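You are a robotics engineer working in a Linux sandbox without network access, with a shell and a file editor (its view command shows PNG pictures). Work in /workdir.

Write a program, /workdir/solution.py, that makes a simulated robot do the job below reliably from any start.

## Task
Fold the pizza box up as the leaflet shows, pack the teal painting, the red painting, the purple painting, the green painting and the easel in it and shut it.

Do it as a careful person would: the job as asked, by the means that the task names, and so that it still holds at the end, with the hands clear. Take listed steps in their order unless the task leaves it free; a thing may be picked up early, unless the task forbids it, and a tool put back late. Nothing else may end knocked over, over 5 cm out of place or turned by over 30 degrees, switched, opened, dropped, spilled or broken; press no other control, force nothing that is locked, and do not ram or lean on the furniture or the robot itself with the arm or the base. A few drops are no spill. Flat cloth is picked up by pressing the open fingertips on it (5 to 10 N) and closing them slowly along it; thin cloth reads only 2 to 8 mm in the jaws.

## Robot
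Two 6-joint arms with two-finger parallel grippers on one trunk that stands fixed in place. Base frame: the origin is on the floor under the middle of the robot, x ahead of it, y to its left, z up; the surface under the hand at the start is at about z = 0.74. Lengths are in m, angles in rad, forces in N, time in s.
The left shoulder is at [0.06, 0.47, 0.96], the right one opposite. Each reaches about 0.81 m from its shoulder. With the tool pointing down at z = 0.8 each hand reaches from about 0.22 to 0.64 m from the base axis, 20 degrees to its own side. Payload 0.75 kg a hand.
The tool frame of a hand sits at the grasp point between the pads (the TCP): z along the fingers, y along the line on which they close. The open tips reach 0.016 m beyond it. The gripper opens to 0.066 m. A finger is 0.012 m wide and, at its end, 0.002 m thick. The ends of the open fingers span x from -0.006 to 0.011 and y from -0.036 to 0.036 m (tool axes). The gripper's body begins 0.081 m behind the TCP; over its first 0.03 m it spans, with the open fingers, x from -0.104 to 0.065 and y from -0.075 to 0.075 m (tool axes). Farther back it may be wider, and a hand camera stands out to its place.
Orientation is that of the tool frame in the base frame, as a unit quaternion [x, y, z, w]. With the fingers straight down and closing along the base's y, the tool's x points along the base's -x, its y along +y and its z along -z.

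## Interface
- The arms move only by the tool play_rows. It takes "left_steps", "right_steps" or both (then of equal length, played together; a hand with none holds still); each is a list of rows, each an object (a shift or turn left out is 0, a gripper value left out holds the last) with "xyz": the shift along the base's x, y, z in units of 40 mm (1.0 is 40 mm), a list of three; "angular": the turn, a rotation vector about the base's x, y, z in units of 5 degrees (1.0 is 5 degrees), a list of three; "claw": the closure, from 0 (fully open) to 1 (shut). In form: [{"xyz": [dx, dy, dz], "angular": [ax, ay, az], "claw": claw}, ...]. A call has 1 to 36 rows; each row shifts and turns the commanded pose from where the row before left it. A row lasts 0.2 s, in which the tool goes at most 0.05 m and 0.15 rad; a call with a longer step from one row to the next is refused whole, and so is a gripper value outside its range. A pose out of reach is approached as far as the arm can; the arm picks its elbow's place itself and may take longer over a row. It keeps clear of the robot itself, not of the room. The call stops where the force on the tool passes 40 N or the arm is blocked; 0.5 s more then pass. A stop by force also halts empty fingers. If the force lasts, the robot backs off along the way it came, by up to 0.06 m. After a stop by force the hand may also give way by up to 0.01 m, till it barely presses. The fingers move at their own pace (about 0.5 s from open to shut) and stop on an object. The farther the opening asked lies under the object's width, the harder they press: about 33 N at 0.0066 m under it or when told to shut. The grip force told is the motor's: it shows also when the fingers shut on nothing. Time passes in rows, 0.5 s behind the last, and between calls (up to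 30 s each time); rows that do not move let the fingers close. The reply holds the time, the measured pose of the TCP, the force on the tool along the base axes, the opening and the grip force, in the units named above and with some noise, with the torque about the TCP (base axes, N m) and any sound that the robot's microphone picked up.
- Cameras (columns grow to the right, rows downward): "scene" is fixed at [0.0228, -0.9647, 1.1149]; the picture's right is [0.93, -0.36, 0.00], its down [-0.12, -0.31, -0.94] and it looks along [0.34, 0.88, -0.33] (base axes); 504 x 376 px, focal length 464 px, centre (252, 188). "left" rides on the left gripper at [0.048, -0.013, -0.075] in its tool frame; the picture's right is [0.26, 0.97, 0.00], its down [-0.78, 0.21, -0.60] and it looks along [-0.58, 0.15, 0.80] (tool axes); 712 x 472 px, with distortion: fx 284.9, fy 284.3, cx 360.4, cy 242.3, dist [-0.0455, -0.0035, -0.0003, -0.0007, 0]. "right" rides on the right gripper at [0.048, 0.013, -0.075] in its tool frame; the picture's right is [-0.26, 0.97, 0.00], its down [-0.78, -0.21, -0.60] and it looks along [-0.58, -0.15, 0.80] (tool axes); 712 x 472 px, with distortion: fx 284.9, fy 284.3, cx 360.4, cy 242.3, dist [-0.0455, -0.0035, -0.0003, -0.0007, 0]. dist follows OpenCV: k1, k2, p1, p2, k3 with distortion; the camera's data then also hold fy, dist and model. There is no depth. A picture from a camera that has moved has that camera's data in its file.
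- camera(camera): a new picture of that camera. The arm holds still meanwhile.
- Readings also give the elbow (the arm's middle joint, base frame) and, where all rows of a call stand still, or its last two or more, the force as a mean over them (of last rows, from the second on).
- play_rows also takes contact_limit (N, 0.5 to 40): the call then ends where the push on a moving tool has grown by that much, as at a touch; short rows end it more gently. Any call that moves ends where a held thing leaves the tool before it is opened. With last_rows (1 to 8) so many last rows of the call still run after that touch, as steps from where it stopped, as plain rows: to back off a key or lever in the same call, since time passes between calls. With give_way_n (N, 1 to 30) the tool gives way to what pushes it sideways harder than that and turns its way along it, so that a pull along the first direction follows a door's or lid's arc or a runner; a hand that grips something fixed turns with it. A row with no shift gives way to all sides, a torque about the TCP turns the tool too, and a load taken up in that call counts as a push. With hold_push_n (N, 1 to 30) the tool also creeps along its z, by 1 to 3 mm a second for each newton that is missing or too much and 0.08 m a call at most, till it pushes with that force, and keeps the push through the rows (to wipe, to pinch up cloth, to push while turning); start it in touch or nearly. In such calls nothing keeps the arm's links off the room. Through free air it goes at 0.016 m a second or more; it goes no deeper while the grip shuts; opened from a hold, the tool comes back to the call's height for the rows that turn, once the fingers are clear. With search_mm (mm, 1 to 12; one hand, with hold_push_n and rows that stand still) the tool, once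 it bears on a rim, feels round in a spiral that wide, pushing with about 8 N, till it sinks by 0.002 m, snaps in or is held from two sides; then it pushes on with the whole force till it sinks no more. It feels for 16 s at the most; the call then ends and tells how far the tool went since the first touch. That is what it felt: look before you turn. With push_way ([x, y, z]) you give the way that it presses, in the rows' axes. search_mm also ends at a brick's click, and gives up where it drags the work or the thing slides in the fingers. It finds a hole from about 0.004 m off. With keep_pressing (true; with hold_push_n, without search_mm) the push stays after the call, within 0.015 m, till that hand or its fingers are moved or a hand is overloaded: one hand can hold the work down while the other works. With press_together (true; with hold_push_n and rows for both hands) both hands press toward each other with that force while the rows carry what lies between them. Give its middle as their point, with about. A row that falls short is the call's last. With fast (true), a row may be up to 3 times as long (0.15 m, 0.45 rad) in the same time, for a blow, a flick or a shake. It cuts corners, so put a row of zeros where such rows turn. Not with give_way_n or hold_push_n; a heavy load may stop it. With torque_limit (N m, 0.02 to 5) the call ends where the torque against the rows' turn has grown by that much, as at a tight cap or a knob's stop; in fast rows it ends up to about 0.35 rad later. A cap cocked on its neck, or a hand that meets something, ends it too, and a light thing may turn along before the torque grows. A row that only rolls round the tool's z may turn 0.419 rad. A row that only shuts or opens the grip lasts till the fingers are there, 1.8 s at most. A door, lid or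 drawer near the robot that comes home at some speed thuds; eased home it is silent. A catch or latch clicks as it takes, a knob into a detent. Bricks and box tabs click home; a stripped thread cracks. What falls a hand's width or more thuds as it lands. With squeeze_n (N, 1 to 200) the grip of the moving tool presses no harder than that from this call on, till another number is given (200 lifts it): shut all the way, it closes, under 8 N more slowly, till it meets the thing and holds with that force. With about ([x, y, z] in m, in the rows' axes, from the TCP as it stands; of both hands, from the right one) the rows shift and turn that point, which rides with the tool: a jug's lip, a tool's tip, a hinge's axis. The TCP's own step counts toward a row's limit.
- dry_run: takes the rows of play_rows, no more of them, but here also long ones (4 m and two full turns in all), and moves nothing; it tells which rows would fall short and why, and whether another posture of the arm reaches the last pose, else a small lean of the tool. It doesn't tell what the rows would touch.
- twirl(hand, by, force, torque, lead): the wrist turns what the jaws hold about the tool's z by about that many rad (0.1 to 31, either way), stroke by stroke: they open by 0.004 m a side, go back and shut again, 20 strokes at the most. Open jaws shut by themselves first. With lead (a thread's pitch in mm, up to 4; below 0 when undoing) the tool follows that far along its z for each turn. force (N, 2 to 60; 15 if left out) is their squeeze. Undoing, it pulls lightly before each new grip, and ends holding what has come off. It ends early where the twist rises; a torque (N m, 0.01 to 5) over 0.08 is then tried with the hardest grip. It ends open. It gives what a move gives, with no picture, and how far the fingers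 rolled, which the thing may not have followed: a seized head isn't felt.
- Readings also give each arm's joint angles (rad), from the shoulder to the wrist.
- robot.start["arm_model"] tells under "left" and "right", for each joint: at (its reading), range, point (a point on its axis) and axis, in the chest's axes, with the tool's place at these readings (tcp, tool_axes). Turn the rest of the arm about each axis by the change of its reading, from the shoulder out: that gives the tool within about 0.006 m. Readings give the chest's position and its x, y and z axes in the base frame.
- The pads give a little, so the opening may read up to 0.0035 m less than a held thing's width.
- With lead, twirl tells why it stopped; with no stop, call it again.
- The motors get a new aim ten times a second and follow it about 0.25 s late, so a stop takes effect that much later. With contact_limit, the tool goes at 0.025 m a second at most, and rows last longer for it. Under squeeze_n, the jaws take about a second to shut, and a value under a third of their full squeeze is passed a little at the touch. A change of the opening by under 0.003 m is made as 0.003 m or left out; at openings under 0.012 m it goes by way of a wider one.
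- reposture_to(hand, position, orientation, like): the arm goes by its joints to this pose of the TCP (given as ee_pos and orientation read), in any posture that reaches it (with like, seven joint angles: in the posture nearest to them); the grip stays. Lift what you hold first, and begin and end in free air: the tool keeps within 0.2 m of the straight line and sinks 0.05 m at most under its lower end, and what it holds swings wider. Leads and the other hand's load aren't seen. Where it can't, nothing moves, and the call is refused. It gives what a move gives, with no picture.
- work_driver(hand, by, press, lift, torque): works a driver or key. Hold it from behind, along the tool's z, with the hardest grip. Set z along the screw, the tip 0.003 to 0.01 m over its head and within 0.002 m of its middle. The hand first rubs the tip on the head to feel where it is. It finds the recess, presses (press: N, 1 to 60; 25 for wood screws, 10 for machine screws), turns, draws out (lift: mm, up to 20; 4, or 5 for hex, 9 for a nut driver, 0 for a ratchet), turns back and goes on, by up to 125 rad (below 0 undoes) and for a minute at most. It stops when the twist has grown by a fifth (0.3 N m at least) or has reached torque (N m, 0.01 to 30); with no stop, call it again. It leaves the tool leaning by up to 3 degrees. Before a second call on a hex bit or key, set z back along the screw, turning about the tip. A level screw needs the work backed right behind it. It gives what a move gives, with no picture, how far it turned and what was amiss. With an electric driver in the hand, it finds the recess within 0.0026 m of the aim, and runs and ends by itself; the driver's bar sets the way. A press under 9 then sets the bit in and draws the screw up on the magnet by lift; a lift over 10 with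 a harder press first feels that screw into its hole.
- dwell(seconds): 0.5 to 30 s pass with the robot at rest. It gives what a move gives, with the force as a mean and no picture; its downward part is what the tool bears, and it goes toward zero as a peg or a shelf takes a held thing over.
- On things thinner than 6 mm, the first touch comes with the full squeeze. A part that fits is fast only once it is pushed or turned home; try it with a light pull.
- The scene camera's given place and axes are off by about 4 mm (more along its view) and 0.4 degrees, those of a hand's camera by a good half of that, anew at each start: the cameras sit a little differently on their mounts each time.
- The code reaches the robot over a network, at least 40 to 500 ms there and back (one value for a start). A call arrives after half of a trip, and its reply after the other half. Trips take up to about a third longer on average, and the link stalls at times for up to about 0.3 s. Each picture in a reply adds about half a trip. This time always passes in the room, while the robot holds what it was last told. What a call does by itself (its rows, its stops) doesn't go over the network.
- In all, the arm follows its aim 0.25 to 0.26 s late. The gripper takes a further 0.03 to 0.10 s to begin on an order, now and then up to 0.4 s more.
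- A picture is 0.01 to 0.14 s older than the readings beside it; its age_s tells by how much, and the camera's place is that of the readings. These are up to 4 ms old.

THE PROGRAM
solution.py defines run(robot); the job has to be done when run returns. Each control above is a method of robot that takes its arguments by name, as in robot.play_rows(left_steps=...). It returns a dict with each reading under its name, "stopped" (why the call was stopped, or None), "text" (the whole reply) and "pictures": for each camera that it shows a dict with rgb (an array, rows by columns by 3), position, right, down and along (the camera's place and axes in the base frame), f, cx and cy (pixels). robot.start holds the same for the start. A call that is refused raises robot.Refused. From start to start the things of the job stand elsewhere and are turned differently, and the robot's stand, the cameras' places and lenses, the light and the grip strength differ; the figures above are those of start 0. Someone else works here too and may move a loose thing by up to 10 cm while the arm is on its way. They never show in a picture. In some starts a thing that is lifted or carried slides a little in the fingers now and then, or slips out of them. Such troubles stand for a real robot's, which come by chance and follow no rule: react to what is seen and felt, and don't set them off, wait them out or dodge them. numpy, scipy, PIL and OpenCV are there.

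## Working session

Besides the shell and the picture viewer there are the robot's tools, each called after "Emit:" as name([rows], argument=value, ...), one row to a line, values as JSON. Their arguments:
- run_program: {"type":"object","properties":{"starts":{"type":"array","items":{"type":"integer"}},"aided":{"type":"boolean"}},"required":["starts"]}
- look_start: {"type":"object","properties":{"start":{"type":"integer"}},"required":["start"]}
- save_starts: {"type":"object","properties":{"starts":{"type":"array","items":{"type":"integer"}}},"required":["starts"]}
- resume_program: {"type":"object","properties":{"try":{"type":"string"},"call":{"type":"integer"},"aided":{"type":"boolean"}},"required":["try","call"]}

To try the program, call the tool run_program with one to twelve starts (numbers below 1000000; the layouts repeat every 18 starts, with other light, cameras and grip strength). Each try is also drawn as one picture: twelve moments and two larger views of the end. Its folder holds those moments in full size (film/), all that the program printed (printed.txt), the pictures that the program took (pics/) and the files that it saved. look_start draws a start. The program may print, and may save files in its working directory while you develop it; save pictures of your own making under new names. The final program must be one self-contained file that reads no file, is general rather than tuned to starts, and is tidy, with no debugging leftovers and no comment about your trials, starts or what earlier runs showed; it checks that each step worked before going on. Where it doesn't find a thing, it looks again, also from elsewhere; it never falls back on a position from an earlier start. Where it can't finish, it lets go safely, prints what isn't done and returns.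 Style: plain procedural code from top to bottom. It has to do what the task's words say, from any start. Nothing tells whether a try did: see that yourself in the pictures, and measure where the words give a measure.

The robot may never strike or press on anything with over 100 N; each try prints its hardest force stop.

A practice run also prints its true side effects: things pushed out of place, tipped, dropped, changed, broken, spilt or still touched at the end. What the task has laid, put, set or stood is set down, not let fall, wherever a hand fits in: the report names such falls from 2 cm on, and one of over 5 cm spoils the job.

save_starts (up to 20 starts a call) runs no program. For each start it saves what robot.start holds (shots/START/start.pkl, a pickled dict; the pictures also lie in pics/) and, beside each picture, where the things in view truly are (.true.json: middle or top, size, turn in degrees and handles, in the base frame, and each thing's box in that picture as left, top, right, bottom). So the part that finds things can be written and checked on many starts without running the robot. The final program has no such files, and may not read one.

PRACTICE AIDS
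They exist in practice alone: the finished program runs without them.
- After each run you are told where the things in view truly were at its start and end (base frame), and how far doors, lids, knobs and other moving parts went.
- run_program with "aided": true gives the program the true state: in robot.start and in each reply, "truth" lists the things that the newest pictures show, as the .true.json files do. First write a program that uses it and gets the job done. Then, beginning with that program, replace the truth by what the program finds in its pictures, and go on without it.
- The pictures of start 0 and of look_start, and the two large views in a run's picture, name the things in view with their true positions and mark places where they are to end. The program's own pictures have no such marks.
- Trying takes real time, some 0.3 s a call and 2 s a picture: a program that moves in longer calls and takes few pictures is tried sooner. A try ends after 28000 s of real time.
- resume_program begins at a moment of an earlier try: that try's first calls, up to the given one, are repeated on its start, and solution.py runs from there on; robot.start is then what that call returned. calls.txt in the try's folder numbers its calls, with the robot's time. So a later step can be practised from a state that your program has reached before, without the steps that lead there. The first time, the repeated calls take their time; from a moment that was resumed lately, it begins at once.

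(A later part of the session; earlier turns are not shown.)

```bash
cd /workdir && cat src/a_core.py src/b_box.py
```

```text
"""Fold a pizza box from its flat blank, pack four paintings and an easel in it, and shut it."""
import re
from types import SimpleNamespace

import cv2
import numpy as np
from scipy.ndimage import map_coordinates
from scipy.optimize import least_squares
from scipy.spatial.distance import cdist
from scipy.spatial.transform import Rotation

HANDS = ("left", "right")
JOINTS = [0, 1, 3, 4, 5, 6]     # the third of the seven listed joints is a dummy
TABLE = 0.74
TIP = 0.0152                    # the fingertips lie this far beyond the TCP
JAW = 0.066
EX, EY, EZ = np.eye(3)
DOWN = np.diag([-1.0, 1.0, -1.0])
BODY_X = 0.185                  # the hands have to stay ahead of the robot's body
SHADE_X = 0.215                 # nearer than this, the body hides or darkens the table
BOARD = np.array([0.3, 0.22, 0.009])
LEAFLET_X = 0.53                # beyond this the leaflet stands, leaning back
HULL = np.array([[0, 78, -72], [0, -78, -72], [0, 78, -96], [0, -78, -96], [60, 0, -75], [-104, 0, -120], [0, 0, 15]]) / 1000
# Balls that cover a hand: middle in the tool frame, radius.
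BALLS = np.array([[4, 0, 2, 14], [0, 0, -35, 32], [0, 55, -84, 30], [0, -55, -84, 30], [0, 0, -84, 32], [52, 0, -82, 28],
                  [-50, 0, -120, 32], [-82, 0, -120, 30], [0, 0, -130, 42], [0, 0, -190, 45]]) / 1000


class Failed(Exception):
    """A step could not be done."""


# ---------------------------------------------------------------- rotations

def turn(axis, angle):
    """Rotation matrix about a unit axis (angle in rad)."""
    x, y, z = axis
    c, s = np.cos(angle), np.sin(angle)
    k = 1 - c
    return np.array([[c + x * x * k, x * y * k - z * s, x * z * k + y * s],
                     [y * x * k + z * s, c + y * y * k, y * z * k - x * s],
                     [z * x * k - y * s, z * y * k + x * s, c + z * z * k]])


def deg(axis, angle):
    return turn(axis, np.radians(angle))


def from_vec(vec):
    angle = np.linalg.norm(vec)
    return turn(np.asarray(vec) / angle, angle) if angle > 1e-12 else np.eye(3)


def to_vec(rot):
    vec = 0.5 * np.array([rot[2, 1] - rot[1, 2], rot[0, 2] - rot[2, 0], rot[1, 0] - rot[0, 1]])
    sine, cosine = np.linalg.norm(vec), 0.5 * (np.trace(rot) - 1)
    if cosine < -0.9:
        return Rotation.from_matrix(rot).as_rotvec()
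    return vec * (np.arctan2(sine, cosine) / sine) if sine > 1e-12 else vec


def nearest_rotation(matrix):
    u, _, vt = np.linalg.svd(matrix)
    return u @ vt


def unit(vec):
    return np.asarray(vec, float) / np.linalg.norm(vec)


def mm(*values):
    return np.array(values, float) / 1000


# ---------------------------------------------------------------- arm model

# The tool rests short of its command: per joint by friction (against the last motion) and by sag.
# Parameters: command offset (6), friction (6), sag per N m (4), friction per N m (2).
LAG_GUESS = 1e-3 * np.array([0, 0, 0, 0, 0, 0, 2.4, 4, 8.3, 2.2, 3.6, 2.6, -2.1, -2.4, -11, -6, 1.25, -0.55])
LAG_SPREAD = 1e-3 * np.array([4, 4, 4, 10, 10, 10, 1, 2.5, 2.5, 1, 1.5, 1, 0.4, 0.6, 3, 2, 0.3, 0.3])
# The readings are off by joint zeros (6) and flex per N m (2); the camera by its mount (3 + 3).
FLAW_GUESS = np.r_[np.zeros(6), -0.0008, -0.0014, np.zeros(6)]
FLAW_SPREAD = np.r_[0.01, 0.015, 0.015, 0.04, 0.04, 0.05, 0.0006, 0.001, [0.002] * 3, [0.004] * 3]
STIFFNESS = np.array([215, 215, 200, 45, 48, 35.0])     # N m / rad


def claw_for(opening):
    return float(np.clip(1 - opening / JAW, 0, 1))


def make_arm(start, hand):
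    model = start["arm_model"][hand]
    chest, origin = np.array(start["chest axes"]).T, np.array(start["chest position"])
    axes = np.array(model["axis"])[JOINTS] @ chest.T
    arm = SimpleNamespace(
        hand=hand, at=np.array(model["at"])[JOINTS], limits=np.array(model["range"])[JOINTS],
        points=np.array(model["point"])[JOINTS] @ chest.T + origin,
        axes=axes / np.linalg.norm(axes, axis=1)[:, None], tcp=chest @ model["tcp"] + origin,
        tool=nearest_rotation(chest @ np.array(model["tool_axes"]).T),
        flaw=FLAW_GUESS.copy(), lag=LAG_GUESS.copy(), lag_cov=np.diag(LAG_SPREAD ** 2), side=np.zeros(6),
        aim=None, anchor=None)
    read_arm(arm, start)
    arm.command = command_for(arm, arm.q)
    arm.claw = claw_for(arm.opening)
    return arm


def chain(arm, q):
    """TCP position and rotation, and each joint's point and axis, at these joint angles."""
    rot, shift, points, axes = np.eye(3), np.zeros(3), [], []
    for point, axis, angle in zip(arm.points, arm.axes, q - arm.at):
        points.append(rot @ point + shift)
        axes.append(rot @ axis)
        rot = rot @ turn(axis, angle)
        shift = points[-1] - rot @ point
    return rot @ arm.tcp + shift, rot @ arm.tool, np.array(points), np.array(axes)


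def jacobian(pos, points, axes):
    return np.vstack([np.cross(axes, pos - points).T, axes.T])


def solve_joints(arm, pos, rot, q):
    """Joint angles near q for a pose, and what is left of the pose error."""
    for _ in range(50):
        p, r, points, axes = chain(arm, q)
        error = np.r_[pos - p, to_vec(rot @ r.T)]
        if np.abs(error).max() < 2e-5:
            break
        jac = jacobian(p, points, axes)
        step = np.linalg.solve(jac.T @ jac + 1e-5 * np.eye(6), jac.T @ error)
        q = np.clip(q + step * min(1, 0.3 / np.abs(step).max()), *arm.limits.T)
    return q, np.abs(error).max()


def weight_torques(arm, q):
    pos, rot, points, axes = chain(arm, q)
    torques = np.zeros(6)
    for count, centre, mass in ((2, (points[1] + points[2]) / 2, 0.8), (3, (points[2] + points[4]) / 2, 0.9),
                                (6, pos - 0.13 * rot[:, 2], 1.0)):
        lever = centre - points[:count]
        torques[:count] += 9.81 * mass * (axes[:count, 1] * lever[:, 0] - axes[:count, 0] * lever[:, 1])
    return torques


def joint_error(flaw, torques):
    """True joint angles less the read ones."""
    return flaw[:6] + np.r_[0, flaw[6:8] * (torques[1:3] - [7.0, 4.0]), 0, 0, 0]


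def read_arm(arm, reply):
    hand = arm.hand
    arm.read = np.array(reply[hand + "_ee_pos"]), Rotation.from_quat(reply[hand + "_orientation"]).as_matrix()
    arm.q = solve_joints(arm, *arm.read, np.array(reply[hand + "_joint angles"])[JOINTS])[0]
    arm.opening = reply[hand + "_opening"]
    arm.force = np.array(reply[hand + "_ft_force"])


def true_joints(arm):
    return arm.q + joint_error(arm.flaw, weight_torques(arm, arm.q))


def true_pose(arm):
    return chain(arm, true_joints(arm))[:2]


def lag_terms(arm, q, side):
    """Matrix from the lag parameters to the command's lead over the pose (position, rotation)."""
    pos, rot, points, axes = chain(arm, q)
    jac, torques = jacobian(pos, points, axes), weight_torques(arm, q)
    offset = np.eye(6)
    offset[3:, 3:] = rot
    return pos, rot, jac, np.hstack([offset, jac * side, (jac * torques)[:, 1:5], (jac * side * np.abs(torques))[:, 1:3]])


def command_for(arm, q, wrench=np.zeros(6)):
    """The command for a pose. While the tool presses, friction is not allowed for, so that the force stays steady."""
    pos, rot, jac, terms = lag_terms(arm, q, arm.side * max(1 - np.linalg.norm(wrench[:3]) / 8, 0))
    lead = terms @ arm.lag + jac @ (jac.T @ wrench / STIFFNESS)
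    return pos + lead[:3], from_vec(lead[3:]) @ rot


def friction_at(arm, tip, a, b):
    """The force that the joints' friction takes from a fingertip that stands still while the tool turns from a to b."""
    q = solve_joints(arm, a.pos, a.rot, posture_for(arm, a.pos, a.rot))[0]
    side = np.clip((solve_joints(arm, b.pos, b.rot, q)[0] - q) / 0.02, -1, 1)
    lead = side * (arm.lag[6:12] + np.r_[0, arm.lag[16:] * np.abs(weight_torques(arm, q)[1:3]), 0, 0, 0])
    jac = jacobian(tip, *chain(arm, q)[2:])[:3]
    return np.linalg.solve(jac / STIFFNESS @ jac.T, jac @ lead)


def learn_lag(arm):
    """Kalman update of the lag model from a move that ended in free air."""
    pos, rot, _, terms = lag_terms(arm, arm.q, arm.side)
    lead = np.r_[arm.command[0] - pos, to_vec(arm.command[1] @ rot.T)]
    cov = arm.lag_cov + np.diag(np.r_[[0.0005] * 3, [0.001] * 3, np.zeros(12)] ** 2)
    spread = terms @ cov @ terms.T + np.diag(np.r_[[0.0006] * 3, [0.0025] * 3] ** 2)
    surprise = lead - terms @ arm.lag
    if surprise @ np.linalg.solve(spread, surprise) > 60:
        cov = cov + np.diag(np.r_[surprise[:3], [np.linalg.norm(surprise[3:])] * 3, np.zeros(12)] ** 2)
        spread = terms @ cov @ terms.T + np.diag(np.r_[[0.0006] * 3, [0.0025] * 3] ** 2)
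    gain = cov @ terms.T @ np.linalg.inv(spread)
    arm.lag = arm.lag + gain @ surprise
    arm.lag_cov = cov - gain @ terms @ cov


# ---------------------------------------------------------------- motion

def take_reply(job, reply):
    job.reply = reply
    job.clicked |= "click" in reply["text"]
    for arm in job.arms.values():
        read_arm(arm, reply)
    return reply


def pose(pos, rot, opening=None, wrench=np.zeros(6)):
    """A point of a path: true TCP pose, jaw opening, and the force and torque that the tool is to exert."""
    return SimpleNamespace(pos=np.array(pos, float), rot=rot, opening=opening, wrench=wrench)


def commands_along(arm, path):
    """Commanded poses that make the true tool follow a path, with friction and sag allowed for,
    and the rows that each needs: while the tool presses, no joint is to turn fast."""
    q_true, anchor, commands = true_joints(arm), arm.anchor if arm.aim else arm.q, []
    for point in path:
        before, (q_true, miss) = q_true, solve_joints(arm, point.pos, point.rot, q_true)
        if miss > 0.003:
            raise Failed("the %s arm cannot reach %s" % (arm.hand, np.round(point.pos, 3)))
        q = q_true - joint_error(arm.flaw, weight_torques(arm, q_true))
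        reverse = (q - anchor) * arm.side < -0.0015
        onward = ((q - anchor) * arm.side > 0) | ((arm.side == 0) & (np.abs(q - anchor) > 0.0015))
        arm.side = np.where(reverse | onward, np.sign(q - anchor), arm.side)
        anchor = np.where(reverse | onward, q, anchor)
        commands.append((*command_for(arm, q, point.wrench), point.opening, point.wrench.any() * np.abs(q_true - before).max() / 0.07))
    arm.aim, arm.anchor = path[-1], anchor
    return commands


def rows_for(job, paths):
    """The rows of each hand for paths of equal length, and the number of the point that each row goes to."""
    commands = {hand: commands_along(job.arms[hand], path) for hand, path in paths.items()}
    rows, numbers = {hand: [] for hand in paths}, []
    for number, aims in enumerate(zip(*commands.values())):
        steps = {}
        for hand, (pos, rot, opening, _) in zip(paths, aims):
            arm = job.arms[hand]
            claw = arm.claw if opening is None else claw_for(opening)
            steps[hand] = pos - arm.command[0], to_vec(rot @ arm.command[1].T), claw
            arm.command, arm.claw = (pos, rot), claw
        parts = 1 + int(max(max(np.linalg.norm(shift) / 0.048, np.linalg.norm(spin) / 0.145, aim[3])
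                            for (shift, spin, _), aim in zip(steps.values(), aims)))
        numbers += [number] * parts
        for hand, (shift, spin, claw) in steps.items():
            rows[hand] += [{"xyz": (shift / 0.04 / parts).tolist(),
                            "angular": (np.degrees(spin) / 5 / parts).tolist(), "claw": claw}] * parts
    return rows, numbers


def play(job, paths, free=True, carrying=False, **options):
    """Plays one path per hand, a row per point, and tells if it was not stopped. free: the tools end touching nothing stiff.
    Card that slides in the jaws can be taken for a lost load: unless a thing is carried, the paths then go on."""
    count = max(len(path) for path in paths.values())
    paths = {hand: path + path[-1:] * (count - len(path)) for hand, path in paths.items()}
    rows, numbers = rows_for(job, paths)
    for first in range(0, len(numbers), 36):
        steps = {hand + "_steps": hand_rows[first:first + 36] for hand, hand_rows in rows.items()}
        reply = take_reply(job, job.robot.play_rows(**steps, **options))
        if reply["stopped"] or "out of reach" in reply["text"]:
            for arm in [job.arms[hand] for hand in HANDS if hand in paths or hand + " hand" in (reply["stopped"] or "")]:
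                arm.side, arm.aim = np.zeros(6), None
                arm.command, arm.claw = command_for(arm, arm.q), arm.claw if carrying else claw_for(arm.opening)
                arm.lag_cov[:6, :6] += np.diag(LAG_SPREAD[:6] ** 2)
            slid = re.search(r"row (\d+).*held thing left", reply["stopped"] or "")
            if slid and not carrying:
                number = numbers[min(first + int(slid[1]), len(numbers)) - 1]
                return play(job, {hand: path[number:] + path[-1:] for hand, path in paths.items()}, free, **options)
            return False
    if free:
        for hand in paths:
            learn_lag(job.arms[hand])
            job.arms[hand].aim = None
    return True


def between(a, b, step, ease=False):
    """Points from a (left out) to b, at most step metres or 6 * step rad apart."""
    spin = to_vec(b.rot @ a.rot.T)
    size = max(np.linalg.norm(b.pos - a.pos) / step, np.linalg.norm(spin) / min(6 * step, 0.13),
               np.linalg.norm(b.wrench[:3] - a.wrench[:3]) / (1500 * step))
    jaws = a.opening is not None and b.opening is not None
    if jaws:
        size = max(size, abs(b.opening - a.opening) / (2 * step))
    shares = list(np.linspace(0, 1, int(size) + 2)[1:])
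    if ease and size > 1:
        shares[-1:] = [1 - 0.4 * shares[0], 1 - 0.1 * shares[0], 1]
    return [pose(a.pos + t * (b.pos - a.pos), from_vec(t * spin) @ a.rot,
                 a.opening + t * (b.opening - a.opening) if jaws else b.opening, a.wrench + t * (b.wrench - a.wrench))
            for t in shares]


def path_through(job, hand, points, step, start=None):
    last, path = start or job.arms[hand].aim or pose(*true_pose(job.arms[hand])), []
    for index, point in enumerate(points):
        path += between(last, point, step, ease=index == len(points) - 1 and step > 0.008)
        last = point
    return path


def move(job, hand, *points, step=0.025, free=True, start=None, **options):
    """Straight moves through the given points."""
    return play(job, {hand: path_through(job, hand, points, step, start)}, free, **options)


def settle(job, hand, point, tolerance=0.0008):
    """Corrects what is left of the position error in free air."""
    for _ in range(3):
        if np.linalg.norm(true_pose(job.arms[hand])[0] - point.pos) < tolerance:
            break
        play(job, {hand: [point] * 2})


def posture_for(arm, pos, rot):
    """A first guess of the joints for a pose: elbow up, wrist bent down."""
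    wrist = pos - 0.2 * rot[:, 2] - arm.points[1]
    q = np.array([np.arctan2(wrist[1], wrist[0]) * arm.axes[0, 2], 0.4, 1.4, 0.0, 1.2, 0.0])
    reached = chain(arm, q)[1]
    lean = np.cross(reached[:, 2], rot[:, 2])
    spin = to_vec(rot @ (from_vec(lean) @ reached).T)
< truncated lines 330-361 >
...ts[0].rot), 0.5
    for point in points[:1] + [p for a, b in zip(points, points[1:]) for p in between(a, b, 0.03)]:
        q, miss = solve_joints(arm, point.pos, point.rot, q)
        if miss > 0.001:
            return -1 - miss
        gap = (point.pos + HULL @ point.rot.T)[:, 0].min() - BODY_X
        if other:
            gap = min(gap, gap_between(balls_of(arm, q), other) / 2)
        room = min(room, (q - arm.limits[:, 0]).min(), (arm.limits[:, 1] - q).min(), q[2] - 0.4, abs(q[4]) - 0.15, 20 * gap)
    return room


# ---------------------------------------------------------------- the box

# Box frame: origin on the table under the middle of the floor, y toward the slotted front wall, z up.
# Each panel: parent, a point of its crease, the crease's axis, its outline in the flat blank (mm),
# and which edges of the outline are cut. "far" is +x, "near" is -x.
CARD = 0.003


def make_panels():
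    def whole(half):
        return half + [(-x, y) for x, y in half[::-1]]

    panels = {
        "floor": (None, (0, 0), (1, 0), whole([(96.5, -91.5), (96.5, 91.5)]), ()),
        "front": ("floor", (0, 91.5), (1, 0), whole([(98, 91.5), (98, 139.6)]), (0, 2)),
        "top": ("front", (0, 139.6), (1, 0), whole([(93.8, 139.6), (93.8, 146.3)]), (0, 2)),
        "inner": ("top", (0, 146.3), (1, 0), whole([(93.8, 146.3), (91.1, 192.6), (70, 192.6), (69, 195.6),
                                                    (36, 195.6), (35, 192.6)]), tuple(range(11))),
        "back": ("floor", (0, -91.5), (-1, 0), whole([(96.5, -139.6), (96.5, -91.5)]), (0, 2)),
        "lid": ("back", (0, -139.6), (-1, 0), whole([(93.3, -313.6), (93.3, -139.6)]), ()),
        "flap": ("lid", (0, -313.6), (-1, 0), whole([(76, -354.3), (87.8, -313.6)]), (0, 2, 3))}
    for sign, name in ((1, "far"), (-1, "near")):
        for part, parent, point, axis, outline, cut in (
                ("side", "floor", (96.5, 0), (0, -sign), [(96.5, -88.2), (144.7, -88.2), (144.7, 88.2), (96.5, 88.2)], (1,)),
                ("front ear", name + " side", (0, 88.2), (1, 0),
                 [(99.1, 88.2), (142.8, 88.2), (142.8, 128.3), (132.9, 148.2), (99.1, 148.2)], (1, 2, 3, 4)),
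                ("back ear", name + " side", (0, -88.2), (-1, 0),
                 [(99.4, -88.2), (142.9, -88.2), (142.9, -124.2), (133, -144), (99.4, -144)], (1, 2, 3, 4)),
                ("wing", "lid", (93.3, 0), (0, -sign), [(93.3, -306.9), (132.5, -291.7), (132.5, -190.3), (120, -166.9),
                                                        (110, -154.5), (101, -148.6), (93.3, -146.6)], (0, 1, 2, 3, 4, 5))):
            panels[name + " " + part] = (parent, (sign * point[0], point[1]), axis,
                                         [(sign * x, y) for x, y in outline], cut)
    made = {}
    for name, (parent, point, axis, outline, cut) in panels.items():
        outline = np.array(outline, float) / 1000
        along = np.roll(outline, -1, axis=0) - outline
        sense = np.sign(np.sum(outline[:, 0] * along[:, 1] - outline[:, 1] * along[:, 0]))
        outward = sense * np.c_[along[:, 1], -along[:, 0]] / np.linalg.norm(along, axis=1)[:, None]
        made[name] = SimpleNamespace(parent=parent, pivot=np.r_[mm(*point), CARD / 2], axis=np.r_[axis, 0.0],
                                     outline=outline, outward=outward, cut=cut)
    return made


PANELS = make_panels()
CREASES = [name for name in PANELS if name != "floor"]


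def box_frame(place):
    """Rotation and origin of the box frame for a place (x, y, yaw)."""
    return turn(EZ, place[2]), np.r_[place[:2], TABLE]


def panel_frames(place, folds):
    """For each panel the rotation and shift that take flat-blank points to the base frame (folds in degrees)."""
    frames = {"floor": box_frame(place)}
    for name in CREASES:
        panel = PANELS[name]
        rot, shift = frames[panel.parent]
        folded = rot @ deg(panel.axis, folds[name])
        frames[name] = folded, shift + (rot - folded) @ panel.pivot
    return frames


def edge_samples(name, edges, spacing):
    """Points along edges of a panel's outline, and the outward direction at each."""
    panel, points, outward = PANELS[name], [np.zeros((0, 2))], [np.zeros((0, 2))]
    for index in edges:
        a, b = panel.outline[index], panel.outline[(index + 1) % len(panel.outline)]
        count = int(np.linalg.norm(b - a) / spacing)
        if count >= 2:
            points.append(a + (np.arange(count)[:, None] + 1) / (count + 1) * (b - a))
            outward.append(np.tile(panel.outward[index], (count, 1)))
    return np.vstack(points), np.vstack(outward)


def blank_outline():
    """Samples of the flat blank's outer outline (the narrow slits left out)."""
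    parts = [edge_samples(name, panel.cut[:-1] if "ear" in name else panel.cut, 0.004)
             for name, panel in PANELS.items() if name not in ("front", "top", "back")]
    return np.vstack([part[0] for part in parts]), np.vstack([part[1] for part in parts])


# ---------------------------------------------------------------- pictures

def project(view, points, rot=None, pos=None):
    """Pixels of base-frame points, and whether each lies within the lens's field."""
    local = (points - (view.pos if pos is None else pos)) @ (view.rot if rot is None else rot)
    depth = np.maximum(local[..., 2], 1e-4)
    x, y = local[..., 0] / depth, local[..., 1] / depth
    k1, k2, p1, p2, k3 = view.dist
    r2 = np.minimum(x * x + y * y, 3.6)
    gain = 1 + r2 * (k1 + r2 * (k2 + r2 * k3))
    u = (x * gain + 2 * p1 * x * y + p2 * (r2 + 2 * x * x)) * view.lens[0, 0] + view.lens[0, 2]
    v = (y * gain + p1 * (r2 + 2 * y * y) + 2 * p2 * x * y) * view.lens[1, 1] + view.lens[1, 2]
    height, width = view.rgb.shape[:2]
    seen = (local[..., 2] > 0.01) & (r2 < 3.5) & (u > 0) & (v > 0) & (u < width - 1) & (v < height - 1)
    return np.stack([u, v], axis=-1), seen


def sample(image, pixels, outside=np.nan):
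    return map_coordinates(image, [pixels[..., 1], pixels[..., 0]], order=1, cval=outside)


def camera_pose(arm, view, flaw):
    """Where a hand's camera truly was, for given flaws of the arm."""
    pos, rot = chain(arm, view.q + joint_error(flaw, view.torques))[:2]
    return rot @ from_vec(flaw[11:14]) @ view.mount[0], pos + rot @ (view.mount[1] + flaw[8:11])


def make_view(job, camera, picture):
    rgb = np.asarray(picture["rgb"])[..., :3]
    smooth = cv2.GaussianBlur(rgb.astype(np.float32), (0, 0), 0.7)
    total = smooth.sum(axis=2)
    view = SimpleNamespace(
        camera=camera, rgb=rgb, smooth=smooth, light=total / 3, warmth=(smooth[..., 0] - smooth[..., 2]) / (total + 30),
        lens=np.array([[picture["f"], 0, picture["cx"]], [0, picture.get("fy", picture["f"]), picture["cy"]], [0, 0, 1]]),
        dist=np.array(picture.get("dist", [0] * 5), float), pos=np.array(picture["position"], float),
        rot=nearest_rotation(np.array([picture["right"], picture["down"], picture["along"]], float).T))
    black = (view.light < 75) & (view.warmth < 0.06)
    view.hidden = cv2.dilate(cv2.morphologyEx(black.astype(np.uint8), cv2.MORPH_OPEN, np.ones((5, 5))),
                             np.ones((5, 5))).astype(np.float32)
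    if camera in job.arms:
        arm = job.arms[camera]
        view.q, view.torques = arm.q.copy(), weight_torques(arm, arm.q)
        view.mount = arm.read[1].T @ view.rot, arm.read[1].T @ (view.pos - arm.read[0])
        view.rot, view.pos = camera_pose(arm, view, arm.flaw)
    return view


def look(job, camera):
    return make_view(job, camera, job.robot.camera(camera=camera)["pictures"][camera])


def top_down(view, image, xs, ys, height):
    """An image resampled on a level plane (0 outside the picture): rows along the base's x, columns along its y."""
    grid = np.stack([*np.meshgrid(xs, ys, indexing="ij"), np.full((len(xs), len(ys)), height)], axis=-1)
    pixels, seen = project(view, grid)
    pixels = pixels.astype(np.float32)
    return cv2.remap(image.astype(np.float32), pixels[..., 0], pixels[..., 1], cv2.INTER_LINEAR) * seen


def brownness(view):
    """For each pixel: from -1 for the grey of the table to 1 for the brown of card or wood."""
    return np.clip((view.warmth - np.percentile(view.warmth[view.hidden == 0], 25) - 0.08) / 0.03, -1, 1)


def search_flat(views, outlines, box=None):
    """Coarse places of a flat brown shape, one for each yaw, with their scores and the best first.
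    The shape is matched against the brown areas on the table, those of the box left out."""
    cell = 0.006
    xs, ys = np.arange(-0.25, 1.15, cell), np.arange(-1.1, 0.95, cell)
    grid, votes = np.stack(np.meshgrid(xs, ys, indexing="ij"), axis=-1), np.zeros((len(xs), len(ys)), np.float32)
    for view in views:
        near = np.linalg.norm(grid - view.pos[:2], axis=2) < 0.55
        votes += near * top_down(view, brownness(view) * (view.hidden == 0), xs, ys, TABLE)
    if box is not None:
        covered = np.zeros(votes.shape, np.uint8)
        covered[tuple(np.round((box[:, :2] - grid[0, 0]) / cell).astype(int).T)] = 1
        votes[(cv2.dilate(covered, np.ones((5, 5))) > 0) | (grid[..., 0] < BODY_X)] = -0.3
    votes, options = np.clip(votes, -1, 1), []
    for yaw in np.radians(np.arange(-180, 180, 3)):
        shape = np.zeros((141, 141), np.uint8)
        for outline in outlines:
            corners = outline @ turn(EZ, yaw)[:2, :2].T / cell + 70
            cv2.fillPoly(shape, [np.round(corners[:, ::-1]).astype(np.int32)], 1)
        template = 2.0 * shape - cv2.dilate(shape, np.ones((11, 11)))
        score = cv2.matchTemplate(votes, template.astype(np.float32), cv2.TM_CCORR) / np.abs(template).sum()
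        row, column = np.unravel_index(score.argmax(), score.shape)
        options.append((score.max(), np.array([xs[row + 70], ys[column + 70], yaw])))
    return sorted(options, key=lambda option: -option[0])


def find_edges(view, pixels, normals, reach):
    """Along each normal, the offset of the strongest step from card to table, and whether there is one."""
    offsets = np.arange(-reach - 2, reach + 2.01, 0.5)
    line = pixels[:, None] + offsets[None, :, None] * normals[:, None]
    profile = np.where(sample(view.hidden, line, 1) > 0, np.nan, sample(view.warmth, line))
    drop, offsets = np.nan_to_num(profile[:, :-4] - profile[:, 4:]), offsets[2:-2]
    peak = np.clip((drop * (1 - 0.3 * np.abs(offsets) / reach)).argmax(axis=1), 1, len(offsets) - 2)
    before, at, after = (drop[np.arange(len(peak)), peak + shift] for shift in (-1, 0, 1))
    fine = 0.5 * np.clip(0.5 * (before - after) / np.minimum(before - 2 * at + after, -1e-9), -1, 1)
    return offsets[peak] + fine, (at > 0.025) & (before > 0) & (after > 0)


def edge_normals(view, points, along, outward, rot=None, pos=None):
    """Pixels of edge points, unit normals of the edges in the picture (outward), and which are in view."""
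    pixels, seen = project(view, points, rot, pos)
    tangent = project(view, points + 0.001 * along, rot, pos)[0] - pixels
    normals = np.c_[tangent[:, 1], -tangent[:, 0]] / (np.linalg.norm(tangent, axis=1)[:, None] + 1e-9)
    facing = ((project(view, points + 0.001 * outward, rot, pos)[0] - pixels) * normals).sum(axis=1)
    return pixels, normals * np.where(facing < 0, -1, 1)[:, None], seen


def register_blank(view, place, reaches, nudge=(0, 0, 0)):
    """Fits the camera's pose to the flat blank's outline; returns the matched edges and their share."""
    flat, flat_out = blank_outline()
    box_rot, box_pos = box_frame(place)
    outward = np.c_[flat_out, np.zeros(len(flat))] @ box_rot.T
    rot, pos = from_vec(nudge) @ view.rot, view.pos
    for reach in reaches:
        facing = ((pos - box_pos - np.c_[flat, np.zeros(len(flat))] @ box_rot.T) * outward).sum(axis=1) > 0
        local = np.c_[flat, np.where(facing, 0, CARD)]
        points = local @ box_rot.T + box_pos
        pixels, normals, seen = edge_normals(view, points, np.cross(EZ, outward), outward, rot, pos)
        seen &= (sample(view.hidden, pixels, 1) == 0) & (points[:, 0] > SHADE_X)
        offsets, found = find_edges(view, pixels, normals, reach)
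        found &= seen
        target = (pixels + offsets[:, None] * normals)[found]

        def misses(x):
            r, p = from_vec(x[:3]) @ rot, pos + x[3:]
            edges = ((project(view, points[found], r, p)[0] - target) * normals[found]).sum(axis=1)
            return np.r_[edges, (p - view.pos) * reach / 0.06, to_vec(r @ view.rot.T) * reach / 0.3]

        fit = least_squares(misses, np.zeros(6), loss="cauchy", f_scale=reach / 4, x_scale=[1, 1, 1, 0.3, 0.3, 0.3],
                            max_nfev=12)
        rot, pos = from_vec(fit.x[:3]) @ rot, pos + fit.x[3:]
    good = np.abs(fit.fun[:-6]) < 1.0
    return SimpleNamespace(view=view, local=local[found][good], target=target[good], normals=normals[found][good],
                           count=good.sum(), share=good.sum() / max(seen.sum(), 1))


def match_blank(view, place, sure):
    """register_blank from several first guesses; None if the outline is not there."""
    best = register_blank(view, place, (12, 8, 5, 3) if sure else (40, 30, 20, 12, 8, 5, 3))
    for nudge in np.vstack([np.zeros(3), 0.07 * np.eye(3), -0.07 * np.eye(3)]):
        if best.share > 0.75:
            break
        other = register_blank(view, place, (40, 30, 20, 12, 8, 5, 3), nudge)
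        best = other if other.count > best.count else best
    return best if best.share > 0.55 and best.count > 50 else None


def add_match(job, match):
    """Fits joint zeros, flex and camera mounts of both arms, and the blank's places, to all matched outlines.
    A new match that does not agree with the others is left out; tells if it was taken."""
    arms, matches = [job.arms[hand] for hand in HANDS], job.matches + [(len(job.places) - 1, match)]
    first = np.r_[arms[0].flaw, arms[1].flaw, np.ravel(job.places)]

    def misses(x):
        flaws, rows = dict(zip(HANDS, x[:28].reshape(2, 14))), []
        for index, match in matches:
            view, (box_rot, box_pos) = match.view, box_frame(x[28:].reshape(-1, 3)[index])
            rot, pos = camera_pose(job.arms[view.camera], view, flaws[view.camera])
            pixels = project(view, match.local @ box_rot.T + box_pos, rot, pos)[0]
            rows.append(((pixels - match.target) * match.normals).sum(axis=1) * np.sqrt(12 / match.count))
        return np.concatenate(rows + [(flaw - FLAW_GUESS) / FLAW_SPREAD for flaw in flaws.values()]
                              + [(x[28:] - first[28:]) / 0.1])

    fit = least_squares(misses, first, x_scale=np.r_[FLAW_SPREAD, FLAW_SPREAD, [0.01] * (len(first) - 28)], max_nfev=10)
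    print("match", match.view.camera, match.count, "%.2f" % match.share, "%.1f" % (fit.cost - job.misfit))
    if fit.cost > job.misfit + 16:
        return False
    arms[0].flaw, arms[1].flaw = fit.x[:14], fit.x[14:28]
    job.matches, job.misfit, job.places = matches, fit.cost, list(fit.x[28:].reshape(-1, 3))
    job.place = job.places[-1]
    return True
```

```bash
cd /workdir && sed -n 318,372p src/a_core.py; cat src/b_track.py src/c_survey.py
```

```text
        if np.linalg.norm(true_pose(job.arms[hand])[0] - point.pos) < tolerance:
            break
        play(job, {hand: [point] * 2})


def posture_for(arm, pos, rot):
    """A first guess of the joints for a pose: elbow up, wrist bent down."""
    wrist = pos - 0.2 * rot[:, 2] - arm.points[1]
    q = np.array([np.arctan2(wrist[1], wrist[0]) * arm.axes[0, 2], 0.4, 1.4, 0.0, 1.2, 0.0])
    reached = chain(arm, q)[1]
    lean = np.cross(reached[:, 2], rot[:, 2])
    spin = to_vec(rot @ (from_vec(lean) @ reached).T)
    q[5] = np.clip(spin @ rot[:, 2] * np.sign(chain(arm, q)[3][5] @ reached[:, 2]), -3, 3)
    return q


def balls_of(arm, q):
    """Middles and radii of balls that cover a hand and its forearm."""
    pos, rot, points, _ = chain(arm, q)
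    forearm = points[4] + np.linspace(0, 1, 6)[:, None] * (points[2] - points[4])
    return np.vstack([pos + BALLS[:, :3] @ rot.T, forearm]), np.r_[BALLS[:, 3], [0.045] * 6]


def balls_now(job, hand):
    return balls_of(job.arms[hand], true_joints(job.arms[hand]))


def balls_along(arm, points):
    """The balls that cover an arm at all these poses."""
    q, balls = posture_for(arm, points[0].pos, points[0].rot), []
    for point in points:
        q = solve_joints(arm, point.pos, point.rot, q)[0]
        balls.append(balls_of(arm, q))
    return np.vstack([middles for middles, _ in balls]), np.concatenate([radii for _, radii in balls])


def gap_between(a, b):
    return (cdist(a[0], b[0]) - a[1][:, None] - b[1][None]).min()


def ease_of(arm, points, other=None):
    """The least room (rad) along a path to a joint limit, a singular posture, the robot's body or the other
    arm's balls; below 0: no way."""
    q, room = posture_for(arm, points[0].pos, points[0].rot), 0.5
    for point in points[:1] + [p for a, b in zip(points, points[1:]) for p in between(a, b, 0.03)]:
        q, miss = solve_joints(arm, point.pos, point.rot, q)
        if miss > 0.001:
            return -1 - miss
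        gap = (point.pos + HULL @ point.rot.T)[:, 0].min() - BODY_X
        if other:
            gap = min(gap, gap_between(balls_of(arm, q), other) / 2)
        room = min(room, (q - arm.limits[:, 0]).min(), (arm.limits[:, 1] - q).min(), q[2] - 0.4, abs(q[4]) - 0.15, 20 * gap)
    return room


# ---------------------------------------------------------------- following the box as it is folded

def make_rim():
    """Samples of all panels' edges on both faces: panel number, point and direction in the flat blank."""
    parts = []
    for number, name in enumerate(PANELS):
        points, outward = edge_samples(name, range(len(PANELS[name].outline)), 0.005)
        parts += [np.c_[np.full(len(points), number), points, np.full(len(points), face), outward[:, ::-1] * [1, -1], 0 * points[:, 0]]
                  for face in (0, CARD)]
    rim = np.vstack(parts)
    return SimpleNamespace(panel=rim[:, 0].astype(int), local=rim[:, 1:4], along=rim[:, 4:])


def make_raster():
    """The flat blank in cells of half a millimetre, each holding its panel's number."""
    raster = np.full((1600, 1600), -1, np.int16)
    for number, panel in enumerate(PANELS.values()):
        cv2.fillPoly(raster, [np.round(panel.outline[:, ::-1] * 2000 + 800).astype(np.int32)], number)
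    return raster


def make_skin():
    """Samples all over the panels: panel number and point in the flat blank."""
    rows, columns = np.nonzero(RASTER[::24, ::24] >= 0)
    inside = np.c_[rows * 0.012 - 0.4, columns * 0.012 - 0.4, np.full(len(rows), CARD / 2)]
    return SimpleNamespace(panel=RASTER[::24, ::24][rows, columns], local=inside)


RIM, RASTER = make_rim(), make_raster()
SKIN = make_skin()


def stacked_frames(place, folds):
    frames = panel_frames(place, folds)
    return np.array([frames[name][0] for name in PANELS]), np.array([frames[name][1] for name in PANELS])


def placed(samples, frames, chosen=slice(None)):
    """Base-frame points of samples of the blank."""
    panel = samples.panel[chosen]
    return np.einsum("nij,nj->ni", frames[0][panel], samples.local[chosen]) + frames[1][panel]


def meets_box(frames, origin, rays):
    hit = np.zeros(rays.shape[:-1], bool)
    for number, (rot, shift) in enumerate(zip(*frames)):
        start, ways = (origin - shift) @ rot, rays @ rot
        for face in (0, CARD):
            far = (face - start[2]) / np.where(np.abs(ways[..., 2]) < 1e-6, 1e-6, ways[..., 2])
            cells = np.clip((start[:2] + far[..., None] * ways[..., :2]) * 2000 + 800.5, 0, 1599).astype(int)
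            hit |= (far > 0) & (RASTER[cells[..., 0], cells[..., 1]] == number)
    return hit


def silhouette(view, frames):
    """The rim samples that bound the box in a picture: their numbers, pixels and outward normals."""
    points = placed(RIM, frames)
    pixels, seen = project(view, points)
    chosen = np.flatnonzero(seen & (sample(view.hidden, pixels, 1) == 0) & (points[:, 0] > SHADE_X))
    rays, along = points[chosen] - view.pos, np.einsum("nij,nj->ni", frames[0][RIM.panel[chosen]], RIM.along[chosen])
    rays /= np.linalg.norm(rays, axis=1)[:, None]
    aside = np.cross(rays, along)
    size = np.linalg.norm(aside, axis=1)
    aside /= size[:, None] + 1e-9
    hit = meets_box(frames, view.pos, rays + np.array([-0.018, -0.003, 0.003, 0.018])[:, None, None] * aside)
    keep = (hit[0] == hit[1]) & (hit[1] != hit[2]) & (hit[2] == hit[3]) & (size > 0.3)
    outward = aside * np.where(hit[1], 1, -1)[:, None]
    return (chosen[keep], *edge_normals(view, points[chosen[keep]], along[keep], outward[keep])[:2])


def fit_box(views, place, folds, free, reaches):
    """Fits the box's place, and the folds named in free (with their spreads), to its outline in the pictures."""
    first, spread = np.r_[place, [folds[name] for name in free]], np.r_[0.03, 0.03, 0.15, list(free.values())]

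    def state(x):
        x = first + x * spread
        return x[:3], {**folds, **dict(zip(free, x[3:]))}

    def misses(x):
        frames = stacked_frames(*state(x))
        return np.concatenate([((project(view, placed(RIM, frames, chosen))[0] - target) * normals).sum(axis=1)
                               for view, chosen, target, normals in edges] + [x * reach / 2])

    x = np.zeros(len(first))
    for reach in reaches:
        frames, edges, expected = stacked_frames(*state(x)), [], 0
        for view in views:
            chosen, pixels, normals = silhouette(view, frames)
            offsets, found = find_edges(view, pixels, normals, reach)
            edges.append((view, chosen[found], (pixels + offsets[:, None] * normals)[found], normals[found]))
            expected += len(chosen)
        fit = least_squares(misses, x, loss="cauchy", f_scale=reach / 4, max_nfev=8)
        x = fit.x
    count = np.sum(np.abs(fit.fun[:-len(x)]) < 1.3)
    doubt = 3 * spread * np.sqrt(np.diag(np.linalg.inv(fit.jac.T @ fit.jac + 9 * np.eye(len(x)))))
    return SimpleNamespace(place=state(x)[0], folds=state(x)[1], count=count, share=count / max(expected, 1),
                           score=count - 0.6 * (expected - count), doubt=doubt)


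def likely_places(views, place, folds):
    """The places near a place at which the box would cover the most brown and the least grey in the pictures."""
    skin, options = placed(SKIN, stacked_frames(np.zeros(3), folds), slice(0, None, 2)), []
    shifts = np.mgrid[-0.14:0.141:0.014, -0.14:0.141:0.014, 0:1].reshape(3, -1).T + np.r_[place[:2], 0]
    votes = [np.where(view.hidden > 0, 0, 2 * brownness(view) - 1) for view in views]
    for yaw in place[2] + np.radians(np.arange(-42, 43, 7)):
        points, score = shifts[:, None] + skin @ turn(EZ, yaw).T, 0
        for view, vote in zip(views, votes):
            pixels, seen = project(view, points)
            score = score + (seen * sample(vote, pixels, 0)).sum(axis=1)
        options.append((score.max(), *shifts[score.argmax(), :2], yaw))
    return [np.array(option[1:]) for option in sorted(options, reverse=True)[:3]]


# ---------------------------------------------------------------- long moves

def other_hand(hand):
    return HANDS[hand == "left"]


def intrusion(arm, q, other, box):
    """How far (m) an arm is inside the margins around the other arm, the box, the table, the leaflet and the body."""
    middles, radii = balls_of(arm, q)
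    radii = np.r_[0.04, radii[1:]]
    heights = middles[:, 2] - TABLE
    gaps = np.array([gap_between((middles, radii), other) - 0.02, gap_between((middles, radii), box),
                     (heights - radii).min() - 0.03, (middles[:10, 0] - radii[:10]).min() - BODY_X + 0.02,
                     np.maximum(0.85 * (LEAFLET_X - middles[:, 0]) + 0.5 * heights - radii, middles[:, 1] - 0.05).min()])
    return np.maximum(0.02 - gaps, 0).sum()


def raised(arm, q, height):
    """The joints with the hand higher up, and drawn toward the shoulder as far as that takes."""
    pos, rot = chain(arm, q)[:2]
    for pull in (0, 0.4, 0.8, 1.5):
        joints, miss = solve_joints(arm, pos + height * (EZ - pull * unit((pos - arm.points[1]) * [1, 1, 0])), rot, q)
        if miss < 0.001 and joints[2] > 0.45:
            return joints
    return q


def joint_route(arm, stations):
    """Joint angles, a row apart, along straight lines through the stations."""
    route = []
    for a, b in zip(stations, stations[1:]):
        count = 1 + int(max(np.abs(b - a).max() / 0.11, np.linalg.norm(chain(arm, b)[0] - chain(arm, a)[0]) / 0.03))
        route += list(np.linspace(a, b, count + 1)[1:])
    last = route[-2] if len(route) > 1 else stations[0]
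    return route[:-1] + [last + share * (route[-1] - last) for share in (0.6, 0.9, 1)]


def swing(job, hand, point):
    """A long move through free air, over whatever is in the way, and straight in the joints so that the wrist never flips."""
    arm = job.arms[hand]
    start, (end, miss) = true_joints(arm), solve_joints(arm, point.pos, point.rot, posture_for(arm, point.pos, point.rot))
    if miss > 0.003:
        raise Failed("the %s arm cannot reach %s" % (hand, np.round(point.pos, 3)))
    box = np.zeros((1, 3)) if job.place is None else placed(SKIN, stacked_frames(job.place, job.folds))
    obstacles, routes = (balls_now(job, other_hand(hand)), (box, np.full(len(box), 0.005))), []
    for level in (0, 0.87, 0.92, 0.97, 1.03):
        ups = [raised(arm, q, level - chain(arm, q)[0][2]) if chain(arm, q)[0][2] < level else None for q in (start, end)]
        route = joint_route(arm, [start] + [q for q in ups if q is not None] + [end])
        routes.append((sum(intrusion(arm, q, *obstacles) + 0.0005 for q in route), route))
    route = min(routes, key=lambda option: option[0])[1]
    if not play(job, {hand: [pose(*chain(arm, q)[:2], point.opening) for q in route]}):
        raise Failed("the %s arm was stopped on its way" % hand)


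# ---------------------------------------------------------------- finding the blank, calibrating

def make_job(robot):
    return SimpleNamespace(robot=robot, reply=robot.start, arms={hand: make_arm(robot.start, hand) for hand in HANDS},
                           folds=dict.fromkeys(CREASES, 0.0), matches=[], misfit=0.0, places=[], place=None, board=None,
                           clicked=False, things={})


def in_box(job, *coordinates):
    """Base-frame point for box coordinates in mm."""
    rot, origin = box_frame(job.place)
    return origin + rot @ mm(*coordinates)


def viewpoint(target, distance, heading, pitch, opening=0.0, roll=0.0):
    """A pose whose camera sees the target above the fingertips. The tool is turned by heading about the
    vertical; at pitch 0 it points down, above 0 it points toward where the camera looks."""
    rot = deg(EZ, heading) @ deg(EY, -pitch) @ deg(EX, roll) @ DOWN
    return pose(target - rot @ (distance * unit([-0.3, 0, 0.95]) + [0.048, 0, -0.075]), rot, opening)


def park(job, hand):
    point = pose([0.33, 0.42 if hand == "left" else -0.42, 1.02], DOWN)
    if np.linalg.norm(true_pose(job.arms[hand])[0] - point.pos) > 0.02:
        swing(job, hand, point)


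def view_from(job, hand, point):
    """Takes a picture from a viewpoint, which is drawn toward the middle of the arm's reach as far as need be."""
    arm = job.arms[hand]
    middle = np.array([0.4, 0.5 * arm.points[1][1], point.pos[2]])
    options = [pose(point.pos + share * (middle - point.pos), point.rot, point.opening) for share in np.linspace(0, 1, 21)]
    swing(job, hand, max(options, key=lambda option: min(ease_of(arm, [option]), 0.1)))
    return look(job, hand)


def calibrate_from(job, hand, point):
    """Takes one picture of the flat blank for the calibration."""
    if ease_of(job.arms[hand], [point]) < -1.04:
        return False
    match = match_blank(view_from(job, hand, point), job.place, sure=sum(m.view.camera == hand for _, m in job.matches) >= 3)
    return match is not None and add_match(job, match)


def find_blank(job):
    views = []
    for x, y in ((0.36, -0.28), (0.36, -0.12), (0.36, -0.45), (0.44, -0.28)):
        views.append(view_from(job, "right", pose([x, y, 1.0], deg(EY, 12) @ DOWN, 0.0)))
        places = [place for _, place in search_flat(views, [panel.outline for panel in PANELS.values()])]
        reverse = next(place for place in places if np.cos(place[2] - places[0][2]) < 0)
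        matches = [(match_blank(views[-1], place, sure=False), place) for place in (places[0], reverse)]
        match, place = max(matches, key=lambda option: option[0].count if option[0] else 0)
        if match and match.count > 150:
            job.places.append(place)
            if add_match(job, match):
                return
    raise Failed("the flat box was not found")


def calibrate(job, hand, sights, wanted):
    """With the flat blank as the pattern, finds how an arm's readings are off."""
    for _ in range(2):
        good = 0
        for x, y, distance, heading, pitch, roll in sights:
            good += calibrate_from(job, hand, viewpoint(in_box(job, x, y, 0), distance, heading, pitch, roll=roll))
            if good == wanted:
                break
        if good >= 4:
            return
        park(job, "left")
        find_blank(job)
    raise Failed("the flat box could not be measured")


def find_board(job):
    views = []
    for x, y in ((0.37, 0.05), (0.42, 0.28), (0.3, 0.15), (0.5, 0.18)):
        views.append(view_from(job, "left", pose([x, y, 1.0], DOWN, JAW)))
        if len(views) > 1:
            score, job.board = search_flat(views, [BOARD[:2] * [[1, 1], [1, -1], [-1, -1], [-1, 1]] / 2],
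                                           placed(SKIN, stacked_frames(job.place, job.folds)))[0]
            print("board", score, job.board * [1e3, 1e3, 57.3])
            if score > 0.5:
                return
    raise Failed("the board with the paintings was not found")


def survey(job):
    """Finds the blank and the board, and calibrates both arms."""
    park(job, "left")
    find_blank(job)
    calibrate(job, "right", ((0, -40, 0.30, 60, 0, 0), (0, 60, 0.24, 100, 15, 0), (0, 100, 0.22, 40, 10, 20),
                             (0, 80, 0.22, 0, 25, 0), (0, 20, 0.24, -20, -15, -20), (0, -120, 0.24, -80, 10, 0),
                             (0, -220, 0.22, -120, -10, 0), (0, -200, 0.24, -30, 10, 20), (0, 0, 0.26, 150, -15, 0)), 9)
    park(job, "right")
    calibrate(job, "left", ((0, 100, 0.3, -60, 10, 0), (0, 120, 0.24, -100, 20, 0), (0, 120, 0.22, -20, 10, -25),
                            (0, 130, 0.22, -70, 35, 0), (0, 150, 0.24, -130, 10, 20), (0, 150, 0.22, 20, 0, -30),
                            (0, 130, 0.24, -55, 42, 0), (0, 150, 0.26, -90, 35, -10), (0, 150, 0.26, -30, 30, -30),
                            (0, 150, 0.26, -110, 30, 25), (0, 160, 0.3, -70, 25, 0)), 7)
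    find_board(job)
    park(job, "left")


def off_board(job, points):
    """How far points lie outside the board's outline (below 0: on the board)."""
    beyond = np.abs((points[..., :2] - job.board[:2]) @ turn(EZ, job.board[2])[:2, :2]) - BOARD[:2] / 2
    return np.linalg.norm(np.maximum(beyond, 0), axis=-1) + np.minimum(beyond.max(axis=-1), 0)


# ---------------------------------------------------------------- measuring the box

def best_fit(job, views, places, guesses, free):
    fits = [fit_box(views, place, {**job.folds, **guess}, free, (32, 16, 8, 4, 3)) for place in places for guess in guesses]
    return max(fits, key=lambda fit: fit.score - 5 * sum(max(-3 - fit.folds[name], 0) for name in free))


def adopt(job, fit):
    job.place, job.folds = fit.place, {name: max(angle, 0.0) for name, angle in fit.folds.items()}


def overview(job, guesses=({},), free=None, earlier=()):
    """Looks at the whole box from above, and searches for it if it is not where it was."""
    views = list(earlier)
    for x, y, heading in ((0, -70, 0), (0, -40, 60), (0, -120, -50), (60, 0, 20)):
        views.append(view_from(job, "right", viewpoint(in_box(job, x, y, 0), 0.36, heading, 0, JAW)))
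        fit = best_fit(job, views, [job.place], guesses, free or {})
        if fit.share < 0.7:
            fit = best_fit(job, views, [job.place] + likely_places(views, job.place, job.folds), guesses, free or {})
        report(job, "overview", fit, free)
        if fit.share > 0.75 - 0.05 * len(views) and fit.count > 100:
            return adopt(job, fit)
    raise Failed("the box was not found")


def locate(job, hover, guesses=({},), free=None):
    """Measures the box from a pose close over the work, or else from high up. guesses are for the folds named in free."""
    swing(job, "right", hover)
    views = [look(job, "right")]
    fit = best_fit(job, views, [job.place], guesses, free or {})
    report(job, "locate", fit, free)
    if fit.share > 0.85 and fit.count > 50 and fit.doubt[:2].max() < 0.002:
        return adopt(job, fit)
    overview(job, guesses, free, views)
```

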